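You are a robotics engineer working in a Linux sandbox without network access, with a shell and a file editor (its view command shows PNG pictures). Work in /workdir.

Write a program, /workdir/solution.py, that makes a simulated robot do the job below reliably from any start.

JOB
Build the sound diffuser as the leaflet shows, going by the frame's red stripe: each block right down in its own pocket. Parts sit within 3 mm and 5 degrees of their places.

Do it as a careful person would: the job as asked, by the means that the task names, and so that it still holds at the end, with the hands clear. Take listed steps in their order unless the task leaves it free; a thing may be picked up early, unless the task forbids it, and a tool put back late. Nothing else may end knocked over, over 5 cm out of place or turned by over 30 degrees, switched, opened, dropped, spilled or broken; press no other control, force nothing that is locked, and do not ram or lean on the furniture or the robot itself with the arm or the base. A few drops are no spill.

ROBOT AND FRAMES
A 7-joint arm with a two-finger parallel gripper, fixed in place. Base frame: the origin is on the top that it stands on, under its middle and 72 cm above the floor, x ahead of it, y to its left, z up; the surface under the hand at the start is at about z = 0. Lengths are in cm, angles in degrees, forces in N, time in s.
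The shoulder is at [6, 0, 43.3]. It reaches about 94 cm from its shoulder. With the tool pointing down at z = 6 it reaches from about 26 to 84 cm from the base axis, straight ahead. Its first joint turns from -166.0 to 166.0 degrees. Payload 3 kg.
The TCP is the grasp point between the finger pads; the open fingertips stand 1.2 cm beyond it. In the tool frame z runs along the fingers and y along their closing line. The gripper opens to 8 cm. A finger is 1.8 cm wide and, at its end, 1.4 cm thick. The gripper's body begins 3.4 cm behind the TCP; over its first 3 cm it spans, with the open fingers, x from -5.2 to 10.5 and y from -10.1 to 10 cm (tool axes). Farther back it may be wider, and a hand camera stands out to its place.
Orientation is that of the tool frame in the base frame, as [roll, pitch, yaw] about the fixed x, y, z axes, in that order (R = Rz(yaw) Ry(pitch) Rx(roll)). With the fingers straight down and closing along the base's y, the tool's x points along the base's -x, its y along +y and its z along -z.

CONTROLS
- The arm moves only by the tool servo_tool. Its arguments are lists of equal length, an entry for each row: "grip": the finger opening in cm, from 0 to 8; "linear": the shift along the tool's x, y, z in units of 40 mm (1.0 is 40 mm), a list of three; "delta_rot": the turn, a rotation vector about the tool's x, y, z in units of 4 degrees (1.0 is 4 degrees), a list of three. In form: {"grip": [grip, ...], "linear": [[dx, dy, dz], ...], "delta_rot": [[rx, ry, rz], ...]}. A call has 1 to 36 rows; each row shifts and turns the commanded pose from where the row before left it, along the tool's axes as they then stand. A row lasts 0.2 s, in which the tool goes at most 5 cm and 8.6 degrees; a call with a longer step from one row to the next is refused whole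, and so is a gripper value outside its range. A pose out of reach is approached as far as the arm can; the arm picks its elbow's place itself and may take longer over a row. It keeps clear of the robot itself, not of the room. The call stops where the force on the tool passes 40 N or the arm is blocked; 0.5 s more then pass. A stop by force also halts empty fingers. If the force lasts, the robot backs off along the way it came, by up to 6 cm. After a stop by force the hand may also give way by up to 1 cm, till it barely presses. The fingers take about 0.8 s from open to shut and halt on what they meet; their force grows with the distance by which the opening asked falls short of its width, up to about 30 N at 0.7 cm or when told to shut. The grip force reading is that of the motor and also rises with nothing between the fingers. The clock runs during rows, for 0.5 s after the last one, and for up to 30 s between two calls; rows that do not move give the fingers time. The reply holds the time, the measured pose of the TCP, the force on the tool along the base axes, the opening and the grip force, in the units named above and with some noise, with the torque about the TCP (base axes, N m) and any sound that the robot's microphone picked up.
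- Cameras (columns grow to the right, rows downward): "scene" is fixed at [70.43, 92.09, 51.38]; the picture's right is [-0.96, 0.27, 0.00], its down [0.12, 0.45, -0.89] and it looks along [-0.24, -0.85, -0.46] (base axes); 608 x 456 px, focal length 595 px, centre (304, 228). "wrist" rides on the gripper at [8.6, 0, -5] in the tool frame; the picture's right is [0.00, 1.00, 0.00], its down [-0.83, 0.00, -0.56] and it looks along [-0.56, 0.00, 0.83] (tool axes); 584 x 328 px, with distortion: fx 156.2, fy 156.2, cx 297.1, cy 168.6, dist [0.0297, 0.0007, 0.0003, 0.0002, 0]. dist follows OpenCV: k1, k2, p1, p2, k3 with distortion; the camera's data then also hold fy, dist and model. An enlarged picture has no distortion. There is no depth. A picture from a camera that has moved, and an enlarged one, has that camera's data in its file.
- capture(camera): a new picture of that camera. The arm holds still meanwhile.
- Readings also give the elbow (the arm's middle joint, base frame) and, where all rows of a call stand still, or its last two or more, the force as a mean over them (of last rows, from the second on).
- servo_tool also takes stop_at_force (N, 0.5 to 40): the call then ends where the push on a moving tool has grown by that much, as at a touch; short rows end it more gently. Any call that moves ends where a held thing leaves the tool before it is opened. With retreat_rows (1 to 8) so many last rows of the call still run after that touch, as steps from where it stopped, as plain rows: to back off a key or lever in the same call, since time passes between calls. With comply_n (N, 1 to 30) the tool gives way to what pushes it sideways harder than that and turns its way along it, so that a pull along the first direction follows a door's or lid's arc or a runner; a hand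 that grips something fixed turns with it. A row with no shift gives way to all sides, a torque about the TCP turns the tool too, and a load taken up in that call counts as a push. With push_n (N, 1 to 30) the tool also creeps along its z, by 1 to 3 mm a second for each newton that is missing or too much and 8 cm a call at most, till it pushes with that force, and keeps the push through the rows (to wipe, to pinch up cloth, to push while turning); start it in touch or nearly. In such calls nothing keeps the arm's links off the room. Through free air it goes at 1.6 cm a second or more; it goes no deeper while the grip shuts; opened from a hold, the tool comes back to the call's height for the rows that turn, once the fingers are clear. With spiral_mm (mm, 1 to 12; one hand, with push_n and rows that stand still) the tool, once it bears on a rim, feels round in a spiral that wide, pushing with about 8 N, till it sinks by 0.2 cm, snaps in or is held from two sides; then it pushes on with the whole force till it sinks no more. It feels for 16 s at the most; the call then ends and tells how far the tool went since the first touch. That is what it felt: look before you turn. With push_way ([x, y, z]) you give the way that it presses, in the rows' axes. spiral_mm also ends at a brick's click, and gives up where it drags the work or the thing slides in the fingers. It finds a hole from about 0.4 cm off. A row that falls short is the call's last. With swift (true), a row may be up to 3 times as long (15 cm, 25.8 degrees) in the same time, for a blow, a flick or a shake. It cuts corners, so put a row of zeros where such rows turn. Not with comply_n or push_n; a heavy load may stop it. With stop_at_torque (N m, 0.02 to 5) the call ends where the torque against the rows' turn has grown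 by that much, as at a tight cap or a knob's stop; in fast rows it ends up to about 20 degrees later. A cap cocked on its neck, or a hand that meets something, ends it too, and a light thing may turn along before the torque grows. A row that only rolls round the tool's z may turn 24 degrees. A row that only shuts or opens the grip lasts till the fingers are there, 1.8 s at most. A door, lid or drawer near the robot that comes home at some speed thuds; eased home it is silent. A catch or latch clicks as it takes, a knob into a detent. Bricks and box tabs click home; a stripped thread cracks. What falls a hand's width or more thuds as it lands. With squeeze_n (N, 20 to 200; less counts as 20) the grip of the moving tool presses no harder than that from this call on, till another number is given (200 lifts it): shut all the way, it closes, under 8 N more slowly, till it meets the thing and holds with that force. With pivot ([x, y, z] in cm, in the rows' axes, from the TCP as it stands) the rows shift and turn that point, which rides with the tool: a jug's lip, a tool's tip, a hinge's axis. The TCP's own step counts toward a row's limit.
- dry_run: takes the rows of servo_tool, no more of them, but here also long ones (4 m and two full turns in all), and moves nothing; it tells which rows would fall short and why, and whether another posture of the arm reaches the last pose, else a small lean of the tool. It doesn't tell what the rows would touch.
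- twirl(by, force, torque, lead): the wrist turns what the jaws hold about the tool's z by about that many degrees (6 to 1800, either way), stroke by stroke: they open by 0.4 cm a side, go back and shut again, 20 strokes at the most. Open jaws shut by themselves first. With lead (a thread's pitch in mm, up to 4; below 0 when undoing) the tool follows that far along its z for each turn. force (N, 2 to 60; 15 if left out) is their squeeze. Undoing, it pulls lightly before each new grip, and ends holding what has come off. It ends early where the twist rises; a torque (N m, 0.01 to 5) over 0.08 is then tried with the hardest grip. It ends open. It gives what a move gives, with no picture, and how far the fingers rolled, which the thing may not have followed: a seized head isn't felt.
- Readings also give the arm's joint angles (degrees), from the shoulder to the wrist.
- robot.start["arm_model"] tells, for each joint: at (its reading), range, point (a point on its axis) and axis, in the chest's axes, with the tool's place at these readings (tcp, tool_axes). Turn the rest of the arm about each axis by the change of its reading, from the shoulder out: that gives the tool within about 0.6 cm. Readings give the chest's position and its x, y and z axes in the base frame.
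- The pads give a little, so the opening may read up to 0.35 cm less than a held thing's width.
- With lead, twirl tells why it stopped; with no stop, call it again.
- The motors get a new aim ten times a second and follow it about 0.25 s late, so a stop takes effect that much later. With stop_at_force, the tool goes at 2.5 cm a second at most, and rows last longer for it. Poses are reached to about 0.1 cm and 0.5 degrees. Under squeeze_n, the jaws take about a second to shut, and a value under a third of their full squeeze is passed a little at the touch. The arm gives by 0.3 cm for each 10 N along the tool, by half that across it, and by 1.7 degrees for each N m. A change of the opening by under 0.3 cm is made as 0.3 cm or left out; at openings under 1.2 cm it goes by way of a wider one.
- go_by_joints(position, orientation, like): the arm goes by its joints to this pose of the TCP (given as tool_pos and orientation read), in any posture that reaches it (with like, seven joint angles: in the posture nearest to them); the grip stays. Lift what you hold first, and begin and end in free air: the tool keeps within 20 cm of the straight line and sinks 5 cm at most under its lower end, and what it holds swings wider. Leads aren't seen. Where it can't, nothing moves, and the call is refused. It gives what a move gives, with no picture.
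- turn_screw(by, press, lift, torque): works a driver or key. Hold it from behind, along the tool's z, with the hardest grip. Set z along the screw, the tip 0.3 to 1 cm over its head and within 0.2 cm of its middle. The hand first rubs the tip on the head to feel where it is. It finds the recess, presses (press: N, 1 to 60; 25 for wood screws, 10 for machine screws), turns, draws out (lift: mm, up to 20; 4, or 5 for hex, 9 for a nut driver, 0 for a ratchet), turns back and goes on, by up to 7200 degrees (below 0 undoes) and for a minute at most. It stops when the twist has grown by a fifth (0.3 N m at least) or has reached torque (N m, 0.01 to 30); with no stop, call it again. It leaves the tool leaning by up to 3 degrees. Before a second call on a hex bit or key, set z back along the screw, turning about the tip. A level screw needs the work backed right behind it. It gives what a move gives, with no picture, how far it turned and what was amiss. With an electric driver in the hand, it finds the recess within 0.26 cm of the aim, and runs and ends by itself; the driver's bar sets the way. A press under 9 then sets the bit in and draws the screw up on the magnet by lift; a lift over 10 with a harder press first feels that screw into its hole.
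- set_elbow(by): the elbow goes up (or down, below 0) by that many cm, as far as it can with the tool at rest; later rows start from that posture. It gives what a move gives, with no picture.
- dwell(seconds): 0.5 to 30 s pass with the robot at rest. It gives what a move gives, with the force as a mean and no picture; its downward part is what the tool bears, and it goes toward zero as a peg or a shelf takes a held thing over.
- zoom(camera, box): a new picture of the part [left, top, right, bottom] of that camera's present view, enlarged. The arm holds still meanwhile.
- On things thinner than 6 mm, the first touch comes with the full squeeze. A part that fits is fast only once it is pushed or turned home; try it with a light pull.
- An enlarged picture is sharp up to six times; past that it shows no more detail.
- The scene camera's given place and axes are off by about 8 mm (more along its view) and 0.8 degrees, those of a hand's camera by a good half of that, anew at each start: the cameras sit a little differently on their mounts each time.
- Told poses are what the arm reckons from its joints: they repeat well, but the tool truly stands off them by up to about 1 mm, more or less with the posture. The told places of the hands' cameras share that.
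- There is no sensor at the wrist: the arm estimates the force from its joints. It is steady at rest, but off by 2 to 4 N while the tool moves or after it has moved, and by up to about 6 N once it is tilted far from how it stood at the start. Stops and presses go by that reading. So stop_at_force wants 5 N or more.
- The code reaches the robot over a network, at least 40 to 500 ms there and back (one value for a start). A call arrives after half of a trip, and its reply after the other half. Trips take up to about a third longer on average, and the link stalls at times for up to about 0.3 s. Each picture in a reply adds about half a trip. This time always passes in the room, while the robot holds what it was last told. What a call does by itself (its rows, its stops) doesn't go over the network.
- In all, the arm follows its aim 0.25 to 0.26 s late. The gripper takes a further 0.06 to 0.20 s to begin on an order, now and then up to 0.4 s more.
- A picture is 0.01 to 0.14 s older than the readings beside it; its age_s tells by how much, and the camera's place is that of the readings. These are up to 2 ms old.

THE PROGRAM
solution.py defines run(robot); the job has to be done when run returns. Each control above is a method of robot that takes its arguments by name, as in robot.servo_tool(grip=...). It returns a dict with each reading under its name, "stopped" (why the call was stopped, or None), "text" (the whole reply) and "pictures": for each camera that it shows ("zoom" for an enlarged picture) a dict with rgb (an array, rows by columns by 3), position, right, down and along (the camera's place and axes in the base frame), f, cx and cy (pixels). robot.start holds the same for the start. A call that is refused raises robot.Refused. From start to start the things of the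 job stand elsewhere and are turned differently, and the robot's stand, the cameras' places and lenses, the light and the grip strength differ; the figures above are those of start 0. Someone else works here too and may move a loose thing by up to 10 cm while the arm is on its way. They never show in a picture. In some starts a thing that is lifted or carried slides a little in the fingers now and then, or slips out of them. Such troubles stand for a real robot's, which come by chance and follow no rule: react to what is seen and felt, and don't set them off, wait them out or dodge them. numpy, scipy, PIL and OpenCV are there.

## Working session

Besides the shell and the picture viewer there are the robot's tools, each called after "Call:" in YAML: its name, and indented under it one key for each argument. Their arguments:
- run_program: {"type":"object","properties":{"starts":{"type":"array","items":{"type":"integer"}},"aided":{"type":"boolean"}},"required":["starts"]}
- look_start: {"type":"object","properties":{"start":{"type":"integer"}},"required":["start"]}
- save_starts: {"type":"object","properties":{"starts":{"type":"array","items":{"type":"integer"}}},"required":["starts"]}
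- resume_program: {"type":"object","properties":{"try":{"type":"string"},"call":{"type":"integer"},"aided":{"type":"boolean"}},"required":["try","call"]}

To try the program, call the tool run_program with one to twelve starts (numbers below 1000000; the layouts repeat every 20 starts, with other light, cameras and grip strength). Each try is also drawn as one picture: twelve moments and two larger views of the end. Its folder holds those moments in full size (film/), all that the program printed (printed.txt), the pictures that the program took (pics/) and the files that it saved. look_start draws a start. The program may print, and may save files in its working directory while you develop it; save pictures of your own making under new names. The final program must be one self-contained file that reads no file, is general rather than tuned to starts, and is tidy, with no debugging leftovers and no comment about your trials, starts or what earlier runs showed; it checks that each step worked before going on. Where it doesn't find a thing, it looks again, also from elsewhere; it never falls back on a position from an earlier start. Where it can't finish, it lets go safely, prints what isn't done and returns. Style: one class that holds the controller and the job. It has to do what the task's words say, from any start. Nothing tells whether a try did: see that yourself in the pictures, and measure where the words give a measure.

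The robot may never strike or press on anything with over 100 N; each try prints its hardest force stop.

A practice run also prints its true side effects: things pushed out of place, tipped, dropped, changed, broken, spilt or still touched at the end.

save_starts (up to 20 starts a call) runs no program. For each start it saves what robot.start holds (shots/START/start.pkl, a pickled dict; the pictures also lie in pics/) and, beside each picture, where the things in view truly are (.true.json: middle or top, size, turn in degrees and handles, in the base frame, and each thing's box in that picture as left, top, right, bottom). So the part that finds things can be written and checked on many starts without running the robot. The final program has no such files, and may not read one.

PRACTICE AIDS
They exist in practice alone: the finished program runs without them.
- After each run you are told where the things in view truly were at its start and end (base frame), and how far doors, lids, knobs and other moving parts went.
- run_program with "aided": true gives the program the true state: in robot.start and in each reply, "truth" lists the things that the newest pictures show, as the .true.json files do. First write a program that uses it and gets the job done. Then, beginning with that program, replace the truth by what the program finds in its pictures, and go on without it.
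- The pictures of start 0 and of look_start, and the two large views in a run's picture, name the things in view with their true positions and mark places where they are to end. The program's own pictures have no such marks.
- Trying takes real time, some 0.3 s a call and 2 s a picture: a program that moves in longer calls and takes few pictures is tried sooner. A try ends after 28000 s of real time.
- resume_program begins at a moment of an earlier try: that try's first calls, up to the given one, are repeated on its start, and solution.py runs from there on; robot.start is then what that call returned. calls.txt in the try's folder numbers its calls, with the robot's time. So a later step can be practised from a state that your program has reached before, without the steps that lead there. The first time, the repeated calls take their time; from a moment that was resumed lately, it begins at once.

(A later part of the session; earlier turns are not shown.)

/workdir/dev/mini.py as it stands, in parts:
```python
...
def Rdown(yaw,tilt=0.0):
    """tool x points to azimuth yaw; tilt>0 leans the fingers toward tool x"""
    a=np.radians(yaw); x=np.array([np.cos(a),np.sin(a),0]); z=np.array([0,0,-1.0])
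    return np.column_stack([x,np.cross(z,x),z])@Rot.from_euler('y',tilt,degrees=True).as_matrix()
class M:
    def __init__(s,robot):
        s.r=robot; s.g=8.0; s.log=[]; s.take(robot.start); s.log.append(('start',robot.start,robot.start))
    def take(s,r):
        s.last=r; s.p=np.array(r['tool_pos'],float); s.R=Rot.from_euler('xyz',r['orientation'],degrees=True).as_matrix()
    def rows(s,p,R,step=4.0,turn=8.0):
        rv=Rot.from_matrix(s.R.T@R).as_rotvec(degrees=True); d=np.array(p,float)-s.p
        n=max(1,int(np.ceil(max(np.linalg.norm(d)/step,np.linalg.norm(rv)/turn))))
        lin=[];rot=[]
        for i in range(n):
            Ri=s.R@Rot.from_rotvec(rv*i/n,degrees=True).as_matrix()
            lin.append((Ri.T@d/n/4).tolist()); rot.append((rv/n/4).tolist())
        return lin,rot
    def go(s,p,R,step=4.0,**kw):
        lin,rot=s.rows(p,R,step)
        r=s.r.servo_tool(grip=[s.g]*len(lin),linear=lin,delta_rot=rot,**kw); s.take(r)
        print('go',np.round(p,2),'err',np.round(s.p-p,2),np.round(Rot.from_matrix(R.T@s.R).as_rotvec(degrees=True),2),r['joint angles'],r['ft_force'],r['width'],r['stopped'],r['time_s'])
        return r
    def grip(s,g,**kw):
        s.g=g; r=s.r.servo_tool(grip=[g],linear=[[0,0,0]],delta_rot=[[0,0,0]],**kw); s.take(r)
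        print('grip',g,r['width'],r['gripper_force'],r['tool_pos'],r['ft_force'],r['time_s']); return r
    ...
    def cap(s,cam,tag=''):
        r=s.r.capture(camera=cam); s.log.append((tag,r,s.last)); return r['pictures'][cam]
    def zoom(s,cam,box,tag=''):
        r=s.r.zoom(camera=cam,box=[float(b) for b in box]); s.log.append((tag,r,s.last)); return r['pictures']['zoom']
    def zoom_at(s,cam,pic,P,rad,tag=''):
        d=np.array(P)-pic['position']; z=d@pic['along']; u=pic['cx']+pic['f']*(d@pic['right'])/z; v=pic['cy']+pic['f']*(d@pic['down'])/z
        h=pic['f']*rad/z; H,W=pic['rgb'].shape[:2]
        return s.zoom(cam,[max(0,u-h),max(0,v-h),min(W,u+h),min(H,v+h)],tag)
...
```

View /workdir/dev/z.png

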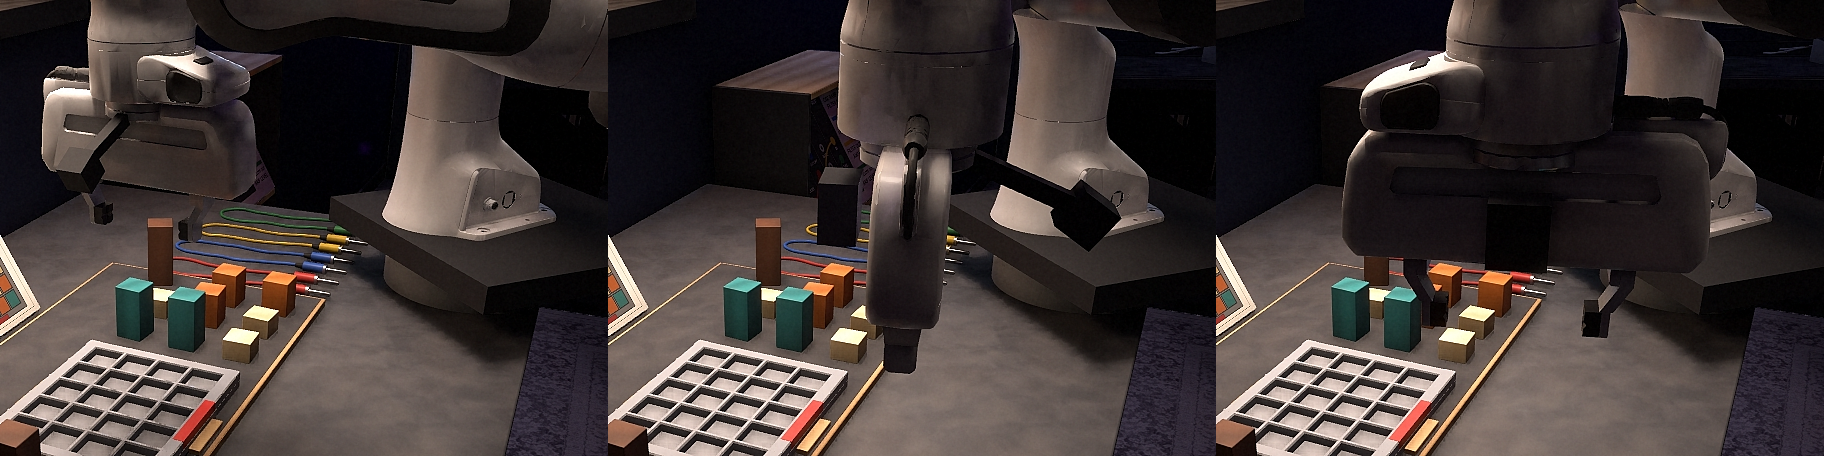

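View /workdir/dev/z2.png

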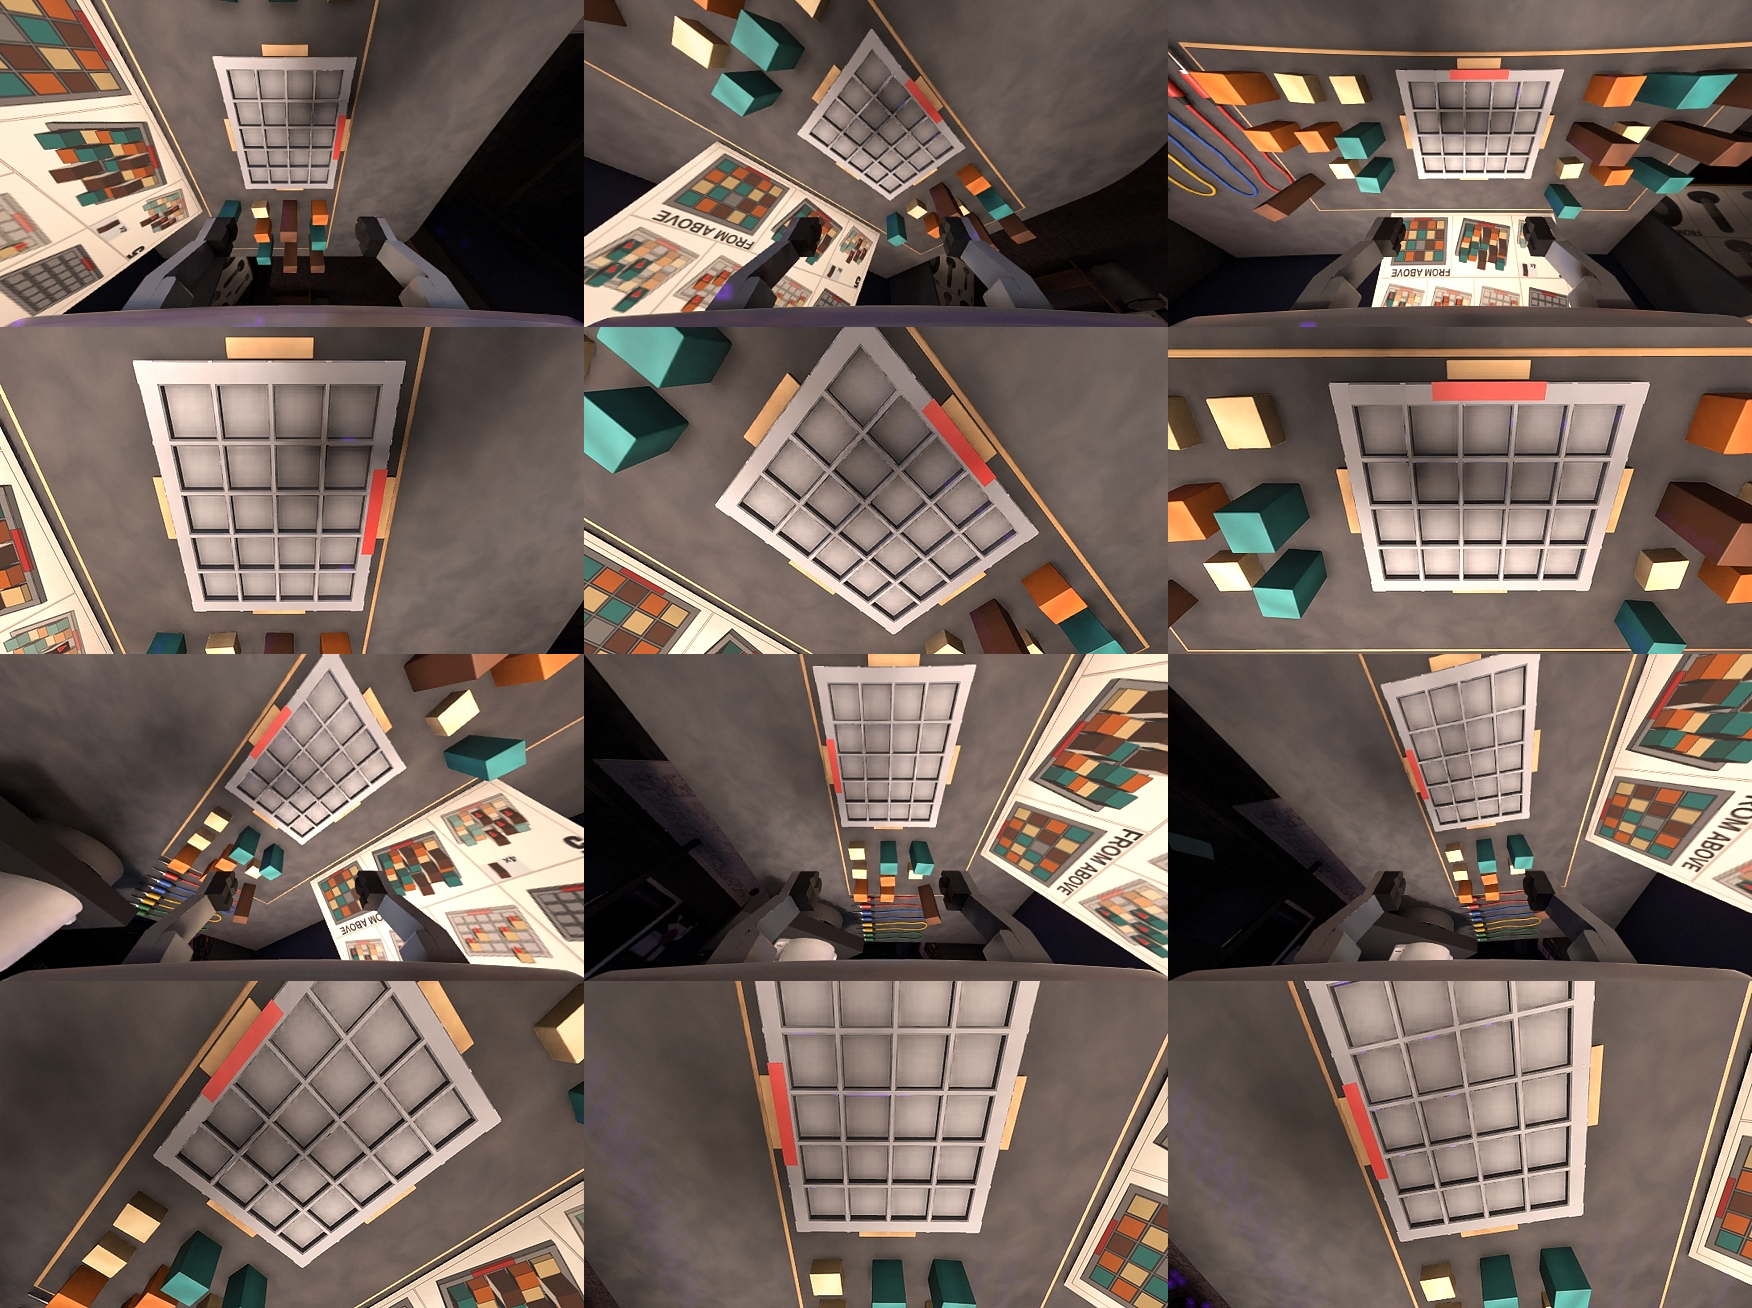

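```bash
cd /workdir; cat > dev/tools.py <<'EOF'
import numpy as np, cv2, pickle, json
from PIL import Image
from scipy.spatial.transform import Rotation as Rot
def proj(p,P):
    d=np.asarray(P,float)-p['position']; z=d@p['along']; x=d@p['right']/z; y=d@p['down']/z
    if 'dist' in p:
        k1,k2,p1,p2,k3=p['dist']; r2=x*x+y*y; g=1+k1*r2+k2*r2*r2
        x,y=x*g+2*p1*x*y+p2*(r2+2*x*x), y*g+p1*(r2+2*y*y)+2*p2*x*y
    u=np.stack([p['cx']+p['f']*x-.5,p['cy']+p.get('fy',p['f'])*y-.5],-1); u[z<=0]=-1e4
    return u
def ortho(p,O,a,b,ra,rb,s):
    A,B=np.meshgrid(np.arange(*ra,1/s),np.arange(*rb,1/s))
    P=np.array(O)+A[...,None]*np.array(a)+B[...,None]*np.array(b)
    u=proj(p,P).astype(np.float32)
    return cv2.remap(p['rgb'],u[...,0],u[...,1],cv2.INTER_LINEAR)
def grid(im,ra,rb,s,step):
    im=im.copy()
    for a in range(int(np.ceil(ra[0]/step))*step,int(ra[1]),step):
        x=int(round((a-ra[0])*s)); im[::4,x]=(0,255,0); cv2.putText(im,str(a),(x+2,10),0,.35,(255,255,0))
    for b in range(int(np.ceil(rb[0]/step))*step,int(rb[1]),step):
        y=int(round((b-rb[0])*s)); im[y,::4]=(0,255,0); cv2.putText(im,str(b),(2,y-2),0,.35,(255,255,0))
    return im
def pic(r): return list(r['pictures'].values())[0]
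def save(im,n='z'): Image.fromarray(im).save(f'/workdir/dev/{n}.png')
def tile(ims,n):
    H=max(i.shape[0] for i in ims); W=max(i.shape[1] for i in ims)
    ims=[np.pad(i,((0,H-i.shape[0]),(0,W-i.shape[1]),(0,0))) for i in ims]
    while len(ims)%n: ims.append(np.zeros_like(ims[0]))
    return np.vstack([np.hstack(ims[i:i+n]) for i in range(0,len(ims),n)])
EOF
cd dev; python3 -c "
from tools import *
L=pickle.load(open('../runs/003_start2/log.pkl','rb')); D={t:pic(r) for t,r,_ in L[1:]}
u=np.array([1,1,0])/2**.5; v=np.array([1,-1,0])/2**.5
ra,rb,s=(-70,55),(-45,40),7
st=L[0][1]['pictures']
s11=pickle.load(open('../shots/11/start.pkl','rb'))['pictures']['wrist']
ims=[grid(ortho(p,[57,19.4,0.8],u,v,ra,rb,s),ra,rb,s,10) for p in (D['w135'],st['scene'],D['w225'],s11)]
save(tile(ims,2))
"
```

```text
(no output)
```

View /workdir/dev/z.png

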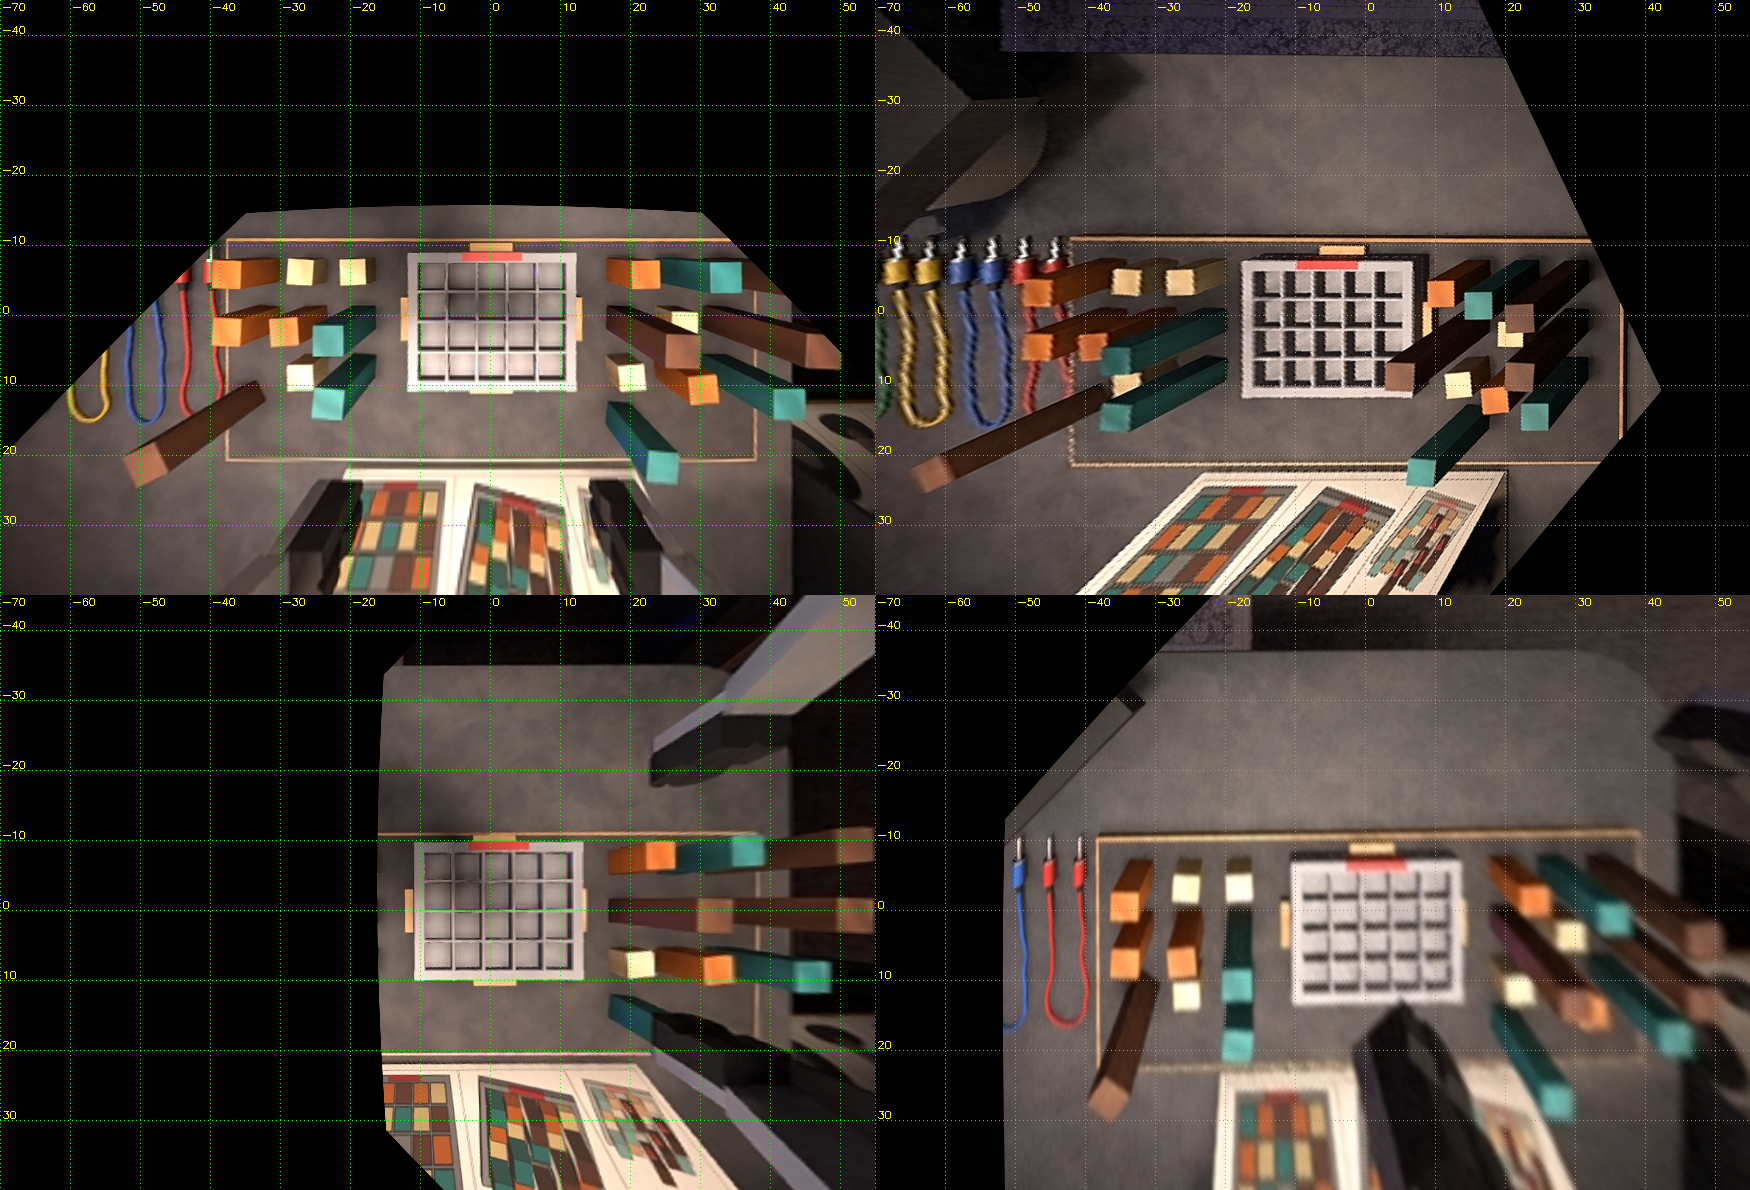

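```bash
cd /workdir/dev; cat > fitframe.py <<'EOF'
from tools import *
from scipy.optimize import least_squares
L=pickle.load(open('../runs/003_start2/log.pkl','rb')); V=[pic(r) for t,r,_ in L[1:] if t[0]=='f']
def cam(p,x):
    R=np.column_stack([p['right'],p['down'],p['along']]); U,_,Vt=np.linalg.svd(R); R=U@Vt
    R2=R@Rot.from_rotvec(x[3:6],degrees=True).as_matrix()
    q=dict(p); q.update(position=p['position']+R@x[:3],right=R2[:,0],down=R2[:,1],along=R2[:,2],f=p['f']*(1+x[14])); return q
def model(x):
    pitch,pw,a,b=x[10:14]; P=[];N=[];K=[]
    for i in range(5):
        for j in range(4):
            c=np.array([(i-2)*pitch,(j-1.5)*pitch])
            for n in ([1,0],[-1,0],[0,1],[0,-1]):
                n=np.array(n);t=n[::-1]
                for s in (-1.0,0,1.0): P.append(c+n*pw/2+t*s); N.append(-n);K.append(0)
    for s in np.linspace(-.9,.9,24):
        for sg in (1,-1):
            if abs(s)>.45: P.append([s*a,sg*b]);N.append([0,sg]);K.append(1);P.append([sg*a,s*b]);N.append([sg,0]);K.append(1)
    R=Rot.from_euler('z',x[9],degrees=True).as_matrix()
    return np.c_[P,np.zeros(len(P))]@R.T+x[6:9], np.c_[N,np.zeros(len(P))]@R.T,np.array(K)
x=np.array([0,0,0,0,0,0,57,19.4,3,45,3.9,3.55,11,9,0.])
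def measure(p,x,w):
    q=cam(p,x);P,N,K=model(x); T=np.cross(N,[0,0,1]); u=proj(q,P); t=proj(q,P+.01*T)-u; t/=np.linalg.norm(t,axis=1,keepdims=True)
    n=np.c_[t[:,1],-t[:,0]]; n*=np.sign(((proj(q,P+.01*N)-u)*n).sum(1))[:,None]
    g=cv2.GaussianBlur(p['rgb'].astype(np.float32).mean(2),(0,0),.7); s=np.arange(-w-1,w+1.01,.5)
    pr=0
    for k in (-2,-1,0,1,2):
        m=(u[:,None]+n[:,None]*s[None,:,None]+k*t[:,None]).astype(np.float32); pr=pr+cv2.remap(g,m[...,0],m[...,1],cv2.INTER_LINEAR)/5
    d=pr[:,:-2]-pr[:,2:]; i=d[:,1:-1].argmax(1)+1; r=np.arange(len(i)); a,b,c=d[r,i-1],d[r,i],d[r,i+1]
    off=s[i+1]+.25*(a-c)/np.minimum(a-2*b+c,-1e-6)
    ok=(b>4)&(b>=a)&(b>=c)&(u[:,0]>w+4)&(u[:,0]<580-w)&(u[:,1]>w+4)&(u[:,1]<323-w)
    return u+n*off[:,None],n,ok
for w in (8,6,4,3,2,2):
    Ms=[measure(p,x,w) for p in V]
    def res(x):
        P,N,K=model(x); return np.concatenate([((proj(cam(p,x),P)-m)*n).sum(1)[ok] for p,(m,n,ok) in zip(V,Ms)]+[x[:3]/.5,x[3:6]/.5,[x[14]/.003]])
    r=least_squares(res,x,loss='cauchy',f_scale=w/6); x=r.x; print(w,np.round(x,3).tolist(),np.median(abs(r.fun)),len(r.fun))
ims=[]
for p in V:
    xx=x.copy()
    for w in (2,2):
        m,n,ok=measure(p,xx,w)
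        def res(y):
            xx[6:10]=y; P,N,K=model(xx); return ((proj(cam(p,xx),P)-m)*n).sum(1)[ok]
        r=least_squares(res,xx[6:10].copy(),loss='cauchy',f_scale=.3); xx[6:10]=r.x
    print(np.round(r.x-x[6:10],3),np.median(abs(r.fun)))
R=Rot.from_euler('z',x[9],degrees=True).as_matrix()
ra,rb,s=(-13,13),(-11,11),33
save(tile([grid(ortho(cam(p,x),x[6:9],R[:,0],-R[:,1],ra,rb,s),ra,rb,s,2) for p in (V[2],V[3])],2))
np.save('he2.npy',x)
EOF
python3 fitframe.py
```

```text
8 [0.065, 0.139, -0.636, 0.399, 0.168, -0.419, 57.065, 19.575, 2.452, 45.673, 4.084, 3.763, 11.467, 9.416, 0.0] 0.5563835682037146 1561
6 [0.03, 0.073, -0.212, 0.37, 0.296, -0.58, 57.017, 19.579, 2.661, 45.892, 4.01, 3.663, 11.235, 9.225, -0.003] 0.48184264908689356 1563
4 [-2.062, 0.132, -0.002, 0.487, 8.007, -11.878, 56.881, 20.167, 2.103, 59.566, 4.071, 3.713, 11.405, 9.369, -0.003] 0.4222185826357098 1632
3 [-2.07, 0.054, -0.01, 0.507, 7.968, -11.806, 56.904, 20.174, 1.833, 59.487, 4.106, 3.744, 11.507, 9.455, -0.003] 0.42152293289125664 1635
2 [-2.279, 0.013, 0.009, 0.519, 8.698, -12.928, 56.9, 20.24, 1.543, 60.823, 4.141, 3.771, 11.615, 9.545, -0.002] 0.413850577694142 1632
2 [-2.29, 0.005, 0.003, 0.523, 8.705, -12.888, 56.906, 20.241, 1.503, 60.796, 4.15, 3.782, 11.636, 9.564, -0.003] 0.4245692698856645 1633
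[ 0.009  0.005 -0.023 -0.058] 0.36228158285060197
[-0.039  0.007  0.099  0.034] 0.4149104359563698
[-0.018 -0.     0.047  0.034] 0.38868936641837315
[-0.026  0.012  0.045 -0.029] 0.44432704284914865
[-0.017 -0.003 -0.059  0.039] 0.3575597239969337
[ 0.013 -0.018 -0.092 -0.006] 0.3804585003586839
```

View /workdir/dev/z.png

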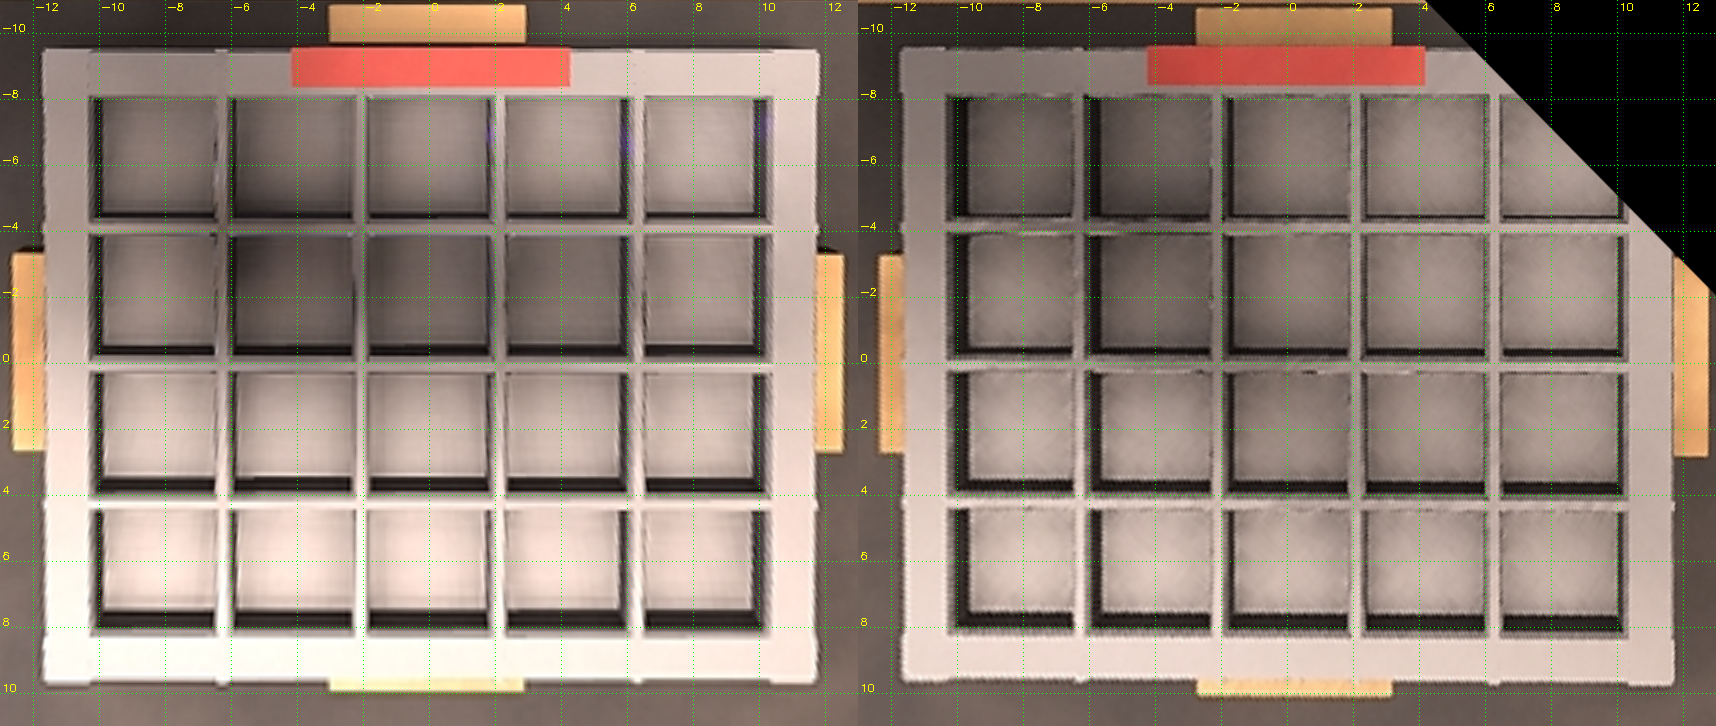

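```bash
cd /workdir; python3 - <<'EOF'
s=open('dev/mini.py').read()
s=s.replace("s.take(robot.start);","s.take(robot.start); s.cp=s.p.copy(); s.cR=s.R.copy();")
s=s.replace("rv=Rot.from_matrix(s.R.T@R).as_rotvec(degrees=True); d=np.array(p,float)-s.p","rv=Rot.from_matrix(s.cR.T@R).as_rotvec(degrees=True); d=np.array(p,float)-s.cp")
s=s.replace("Ri=s.R@Rot","Ri=s.cR@Rot")
s=s.replace("""        r=s.r.servo_tool(grip=[s.g]*len(lin),linear=lin,delta_rot=rot,**kw); s.take(r)
""","""        if not kw: lin+=[[0,0,0]]*2; rot+=[[0,0,0]]*2
        r=s.r.servo_tool(grip=[s.g]*len(lin),linear=lin,delta_rot=rot,**kw); s.take(r)
        s.cp,s.cR=(s.p.copy(),s.R.copy()) if r['stopped'] else (np.array(p,float),R)
""")
open('dev/mini.py','w').write(s)
EOF
cat dev/mini.py > solution.py; cat >> solution.py <<'EOF'
def run(robot):
    m=M(robot); sc=robot.start['pictures']['scene']
    C=np.array([57.0,19.5,2.8]); u=np.array([1,1,0])/2**.5; v=np.array([1,-1,0])/2**.5
    for i,(yaw,t,du,dv,z) in enumerate([(180,0,-4,-4,24),(225,0,3,0,14),(225,25,-9,0,18),(290,0,0,-3,18),(135,0,-5,0,14),(135,0,5,2,24),(135,-15,0,-6,16),(100,15,3,-4,20)]):
        R=Rdown(yaw,t)
        if yaw==135 and i==4: m.go(C+[0,0,20],Rdown(210))
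        m.go(C+du*u+dv*v+[0,0,z-2.8],R); w=m.cap('wrist',f'w{i}'); m.zoom_at('wrist',w,C,13,f'f{i}')
    m.go(C+[0,0,12],Rdown(135)); m.go(C+[0,0,4],Rdown(135)); w=m.cap('wrist','wc'); m.zoom_at('wrist',w,C-6*v,3,'c0');m.zoom_at('wrist',w,C-6*v+8*u,3,'c1')
    m.zoom_at('scene',sc,C-6*v+8*u,4,'c2')
    m.zoom('wrist',[200,180,400,290],'fing')
    m.go(C+[0,0,14],Rdown(135))
    B=np.array([39.5,11.5,3.8]); R=Rdown(137)
    m.go(B+[0,0,12],R); m.grip(5.2); w=m.cap('wrist','wb'); m.zoom_at('wrist',w,B,6,'b')
    m.go(B+[0,0,20],R)
    B=np.array([64.9,36.9,5.8]); R=Rdown(136)
    m.go(B+[0,0,14],R);m.go(B+[0,0,7],R); w=m.cap('wrist','wb2'); m.zoom_at('wrist',w,B,6,'b2')
    m.go(B+[0,0,14],R)
    B=np.array([39.5,11.5,3.8]); R=Rdown(227)
    m.go(B+[0,0,14],Rdown(137)); R=Rdown(137)
    m.go(B+[0,0,4],R); m.go(B,R,stop_at_force=6); m.grip(0); m.go(B+[0,0,14],R)
    w=m.cap('wrist','wh'); m.zoom('wrist',[220,170,375,290],'h')
    R=Rdown(135); P=C-6*v+0*u
    m.go(P+[0,0,15],R); m.go(P+[0,0,4],R);  w=m.cap('wrist','wp'); m.zoom('wrist',[150,120,445,290],'p')
    r=m.go(P+[0,0,1],R,stop_at_force=6); print(r['text']); m.zoom('wrist',[150,120,445,290],'p2')
    m.go(m.cp+[0,0,2],R); P=P+1.5*u
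    r=m.go(P+[0,0,1],R,stop_at_force=6); print(r['stopped'])
    m.go(m.cp+[0,0,2],R); P=P-1.5*u;  m.go(P+[0,0,4],R)
    r=m.go(P+[0,0,1],R,stop_at_force=6); print(r['stopped'])
    m.grip(4.6); m.go(P+[0,0,12],R); m.zoom('wrist',[200,60,400,200],'p3')
    m.zoom_at('scene',sc,C,12,'c3')
    m.save()
EOF
```

```text
(no output)
```

Call:
run_program:
  starts: [2]

```text
start 2: the program ran to its end; ended at 68 s after 65 calls; force stops 0; side effects: none; picture: runs/004_start2/film.png
truly, at the start (base frame, cm): teal diffuser block middle [79.3, 22.5, 4.5], turned -140.0 degrees; cream diffuser block middle [44.3, -3.0, 2.5], turned -133.0 degrees; brown diffuser block middle [69.7, 32.1, 5.5], turned -137.0 degrees; orange diffuser block middle [79.3, 32.1, 3.5], turned -130.0 degrees; teal diffuser block middle [69.7, 41.7, 4.5], turned -134.0 degrees; orange diffuser block middle [34.6, -3.0, 3.5], turned -138.0 degrees; brown diffuser block middle [40.7, -12.5, 5.5], turned -20.0 degrees; teal diffuser block middle [44.3, 6.6, 4.5], turned -135.0 degrees; cream diffuser block middle [34.6, 6.6, 2.5], turned -139.0 degrees; brown diffuser block middle [74.5, 46.5, 5.5], turned -132.0 degrees; cream diffuser block middle [74.5, 36.9, 2.5], turned -136.0 degrees; teal diffuser block middle [49.1, 1.8, 4.5], turned -140.0 degrees; cream diffuser block middle [39.5, 11.5, 2.5], turned -133.0 degrees; orange diffuser block middle [29.8, 1.8, 3.5], turned -137.0 degrees; cream diffuser block middle [74.5, 27.3, 2.5], turned -130.0 degrees; orange diffuser block middle [64.9, 36.9, 3.5], turned -134.0 degrees
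truly, at the end (base frame, cm): teal diffuser block middle [79.3, 22.5, 4.5], turned -140.0 degrees; cream diffuser block middle [44.3, -3.0, 2.5], turned -133.0 degrees; brown diffuser block middle [69.7, 32.1, 5.5], turned -137.0 degrees; orange diffuser block middle [79.3, 32.1, 3.5], turned -130.0 degrees; teal diffuser block middle [69.7, 41.7, 4.5], turned -134.0 degrees; orange diffuser block middle [34.6, -3.0, 3.5], turned -138.0 degrees; brown diffuser block middle [40.7, -12.5, 5.5], turned -20.0 degrees; teal diffuser block middle [44.3, 6.6, 4.5], turned -135.0 degrees; cream diffuser block middle [34.6, 6.6, 2.5], turned -139.0 degrees; brown diffuser block middle [74.5, 46.5, 5.5], turned -132.0 degrees; cream diffuser block middle [74.5, 36.9, 2.5], turned -136.0 degrees; teal diffuser block middle [49.1, 1.8, 4.5], turned -140.0 degrees; cream diffuser block middle [52.7, 23.7, 3.4], turned -135.0 degrees; orange diffuser block middle [29.8, 1.8, 3.5], turned -137.0 degrees; cream diffuser block middle [74.5, 27.3, 2.5], turned -130.0 degrees; orange diffuser block middle [64.9, 36.9, 3.5], turned -134.0 degrees
2, 0.7, -2.5] 3.32 None 54.1
go [52.76 23.74  6.8 ] err [-0.09  0.01  0.09] [ 0.1 -0.1  0. ] [25.2, 38.7, 1.3, 127.1, -3.7, 14.3, 74.8] [-0.5, -1.1, -1.6] 3.32 None 55.7
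go [52.76 23.74  3.8 ] err [-0.06  0.01  0.96] [ 0.1 -0.1  0. ] [25.5, 42.2, 1.0, 125.4, -3.6, 12.5, 74.7] [-2.2, 0.7, -0.8] 3.32 stopped in row 1: the force on the tool changed by as much as was asked; the commanded pose now lies on the row's line, as far along as the tool got 57.9
time_s: 57.9
tool_pos: [52.7, 23.75, 4.76]
orientation: [-179.9, 0.1, 135.0]
ft_force: [-2.2, 0.7, -0.8]
ft_torque: [-0.05, -0.17, 0.11]
width: 3.32
gripper_force: 27.9
joint angles: [25.5, 42.2, 1.0, 125.4, -3.6, 12.5, 74.7]
elbow: [30.59, 11.9, 61.21]
joints allow a turn about the tool's z of: [90.0, -330.0]
chest position: [0.0, 0.02, 43.3]
chest axes: [[1.0, 0.0, 0.0], [0.0, 1.0, 0.0], [0.0, 0.0, 1.0]]
stopped in row 1: the force on the tool changed by as much as was asked; the commanded pose now lies on the row's line, as far along as the tool got
go [52.7  23.75  6.76] err [ 0.02  0.04 -0.01] [ 0.1 -0.1  0. ] [25.4, 39.0, 1.1, 126.9, -3.4, 14.3, 74.5] [-1.3, 0.6, -2.0] 3.32 None 59.4
go [53.82 24.8   3.8 ] err [-0.78 -0.72  1.96] [ 0.1 -0.1  0. ] [25.7, 40.9, 1.0, 125.3, -3.3, 13.9, 74.6] [-1.4, -0.5, -1.4] 3.32 stopped in row 1: the force on the tool changed by as much as was asked; the commanded pose now lies on the row's line, as far along as the tool got 60.8
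stopped in row 1: the force on the tool changed by as much as was asked; the commanded pose now lies on the row's line, as far along as the tool got
go [53.04 24.08  7.76] err [ 0.08  0.02 -0.06] [-0.3  0.1  0. ] [25.0, 37.8, 1.6, 126.8, -2.9, 15.2, 74.0] [-0.7, -0.9, -1.8] 3.32 None 62.0
go [52.76 23.74  6.8 ] err [0.04 0.04 0.01] [-0.3  0.1  0. ] [25.0, 38.9, 1.4, 127.0, -2.9, 13.8, 73.9] [-2.2, -1.6, -0.8] 3.32 None 63.3
go [52.76 23.74  3.8 ] err [0.06 0.02 1.76] [-0.3  0.1  0. ] [25.1, 40.9, 1.3, 126.1, -2.8, 12.8, 73.8] [-1.4, -1.4, -1.1] 3.32 stopped in row 1: the force on the tool changed by as much as was asked; the commanded pose now lies on the row's line, as far along as the tool got 64.8
stopped in row 1: the force on the tool changed by as much as was asked; the commanded pose now lies on the row's line, as far along as the tool got
grip 4.6 4.62 0.1 [52.83, 23.76, 5.57] [-1.2, -1.1, -1.1] 65.8
go [52.76 23.74 14.8 ] err [-0.01 -0.03  0.01] [ 0.1  0.3 -0.1] [24.6, 26.4, 2.0, 131.2, -1.7, 22.6, 72.9] [-0.6, 0.3, -3.5] 4.62 None 67.4
```

```bash
cd /workdir; cut -c1-170 runs/004_start2/printed.txt | head -26; cd dev; python3 -c "
from tools import *
L=pickle.load(open('../runs/004_start2/log.pkl','rb')); D={t:pic(r) for t,r,_ in L[1:]}
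save(tile([D[k]['rgb'] for k in ['c0','c1','c2','fing','b','b2','h','p','p2','p3','wp','c3']],3))"
```

```text
go [51.34 19.5  24.  ] err [-0.01  0.04  0.04] [-0.  0. -0.] [13.2, 9.7, 9.8, 138.8, -3.1, 31.6, 25.6] [-0.7, -0.4, -0.8] 8.0 None 2.0
go [59.12 21.62 14.  ] err [-0.04 -0.02  0.04] [0.2 0.1 0.2] [8.7, 33.6, 12.4, 120.5, -15.4, 27.4, -12.0] [-0.5, -0.2, -1.2] 8.0 None 4.6
go [50.64 13.14 18.  ] err [ 0.01  0.01 -0.03] [-0.18 -0.2   0.18] [9.6, 23.1, 9.9, 126.6, -17.4, 54.8, -12.2] [-0.7, -0.5, -1.7] 8.0 None 6.9
go [54.88 21.62 18.  ] err [ 0.   -0.01 -0.04] [0. 0. 0.] [-2.4, 25.5, 24.4, 129.4, -21.5, 28.9, -71.1] [-1.4, -0.6, -2.0] 8.0 None 10.1
go [57.  19.5 22.8] err [ 0.01 -0.01  0.02] [-0.1  0.1  0.2] [8.2, 18.4, 12.4, 128.1, -6.9, 34.2, -4.1] [-0.9, 1.4, -1.9] 8.0 None 13.7
go [53.46 15.96 14.  ] err [-0.02  0.02  0.06] [ 0.  -0.2  0.1] [21.8, 25.2, -2.7, 135.8, 3.0, 18.9, 61.6] [-0.9, 0.7, -1.7] 8.0 None 16.7
go [61.95 21.62 24.  ] err [-0.04  0.03  0.02] [ 0.  -0.2  0. ] [24.4, 23.6, -3.2, 116.6, 1.7, 39.6, 65.1] [-0.9, -0.7, -0.9] 8.0 None 18.9
go [52.76 23.74 16.  ] err [0.   0.04 0.06] [-0.07  0.1   0.1 ] [45.7, 25.4, -17.1, 133.4, -21.8, 19.6, 95.9] [-1.5, 0.0, -2.2] 8.0 None 21.3
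go [56.29 24.45 20.  ] err [-0.01  0.01  0.04] [-0.1 -0.   0. ] [17.6, 22.8, 6.7, 126.9, 25.2, 29.1, 81.8] [-1.3, 0.7, -0.6] 8.0 None 23.9
go [57.  19.5 14.8] err [-0.08  0.07  0.04] [ 0.2 -0.  -0.1] [22.0, 28.6, -0.9, 126.8, 1.0, 24.7, 65.2] [-0.9, -0.6, -1.9] 8.0 None 26.4
go [57.  19.5  6.8] err [-0.03  0.07  0.01] [ 0.1 -0.  -0.1] [21.9, 40.6, -0.7, 122.6, 1.5, 17.0, 64.8] [-0.8, 0.1, -1.1] 8.0 None 27.8
go [57.  19.5 16.8] err [-0.04  0.06  0.  ] [ 0.1 -0.  -0.1] [22.6, 25.9, -1.5, 127.4, 1.4, 26.9, 64.9] [-1.2, -0.7, -1.3] 8.0 None 30.4
go [39.5 11.5 15.8] err [-0.06  0.02  0.04] [-0.2  0.  -0. ] [20.9, 8.5, -1.4, 163.2, 1.9, 8.1, 60.6] [0.1, -0.1, -1.1] 8.0 None 32.4
grip 5.2 5.21 0.1 [39.44, 11.53, 15.84] [0.2, 0.0, -1.0] 33.6
go [39.5 11.5 23.8] err [-0.08  0.04  0.07] [-0.2  0.  -0. ] [21.1, -9.7, -2.3, 164.7, -0.8, 24.8, 62.6] [-1.4, -0.4, -2.0] 5.21 None 35.4
go [64.9 36.9 19.8] err [-0.07  0.   -0.01] [-0.1  0.1  0.1] [29.0, 42.1, 3.6, 92.0, -3.2, 45.9, 78.0] [-1.9, 0.0, 0.5] 5.21 None 38.5
go [64.9 36.9 12.8] err [-0.02  0.    0.03] [-0.1  0.1  0.1] [29.4, 49.9, 3.0, 89.7, -3.4, 40.4, 78.0] [-1.8, -0.7, -1.9] 5.21 None 39.9
go [64.9 36.9 19.8] err [-0.03  0.03  0.06] [-0.1  0.1  0.1] [29.3, 42.1, 3.2, 91.9, -2.8, 46.0, 77.8] [-0.7, 0.0, -3.0] 5.21 None 41.7
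go [39.5 11.5 17.8] err [-0.07  0.08  0.05] [ 0.2 -0.  -0. ] [18.3, 3.7, 0.7, 163.8, -0.6, 12.6, 62.6] [-1.1, -0.6, -1.3] 5.21 None 44.5
go [39.5 11.5  7.8] err [-0.06  0.02  0.05] [ 0.2 -0.  -0. ] [19.2, 27.4, -0.4, 157.8, -1.1, -4.9, 63.0] [-0.8, 0.8, -1.9] 5.21 None 46.1
go [39.5 11.5  3.8] err [-0.08 -0.01  0.06] [ 0.2 -0.  -0. ] [19.3, 36.4, -0.4, 154.0, -0.7, -10.1, 62.7] [-0.6, -0.6, -0.1] 5.21 None 48.4
grip 0 3.32 27.9 [39.41, 11.5, 3.85] [-0.5, -0.6, -0.1] 49.9
go [39.5 11.5 17.8] err [-0.08  0.03  0.04] [ 0.2 -0.  -0. ] [19.8, 3.8, -0.8, 163.8, -0.2, 12.6, 62.2] [-1.6, -0.7, -1.7] 3.32 None 51.7
go [52.76 23.74 17.8 ] err [-0.07  0.03  0.02] [ 0.1 -0.1  0. ] [23.7, 22.0, 3.0, 132.2, -2.9, 25.9, 74.0] [-1.2, 0.7, -2.5] 3.32 None 54.1
go [52.76 23.74  6.8 ] err [-0.09  0.01  0.09] [ 0.1 -0.1  0. ] [25.2, 38.7, 1.3, 127.1, -3.7, 14.3, 74.8] [-0.5, -1.1, -1.6] 3.32 None 55.7
go [52.76 23.74  3.8 ] err [-0.06  0.01  0.96] [ 0.1 -0.1  0. ] [25.5, 42.2, 1.0, 125.4, -3.6, 12.5, 74.7] [-2.2, 0.7, -0.8] 3.32 stopped in row 1: the force on the tool 
```

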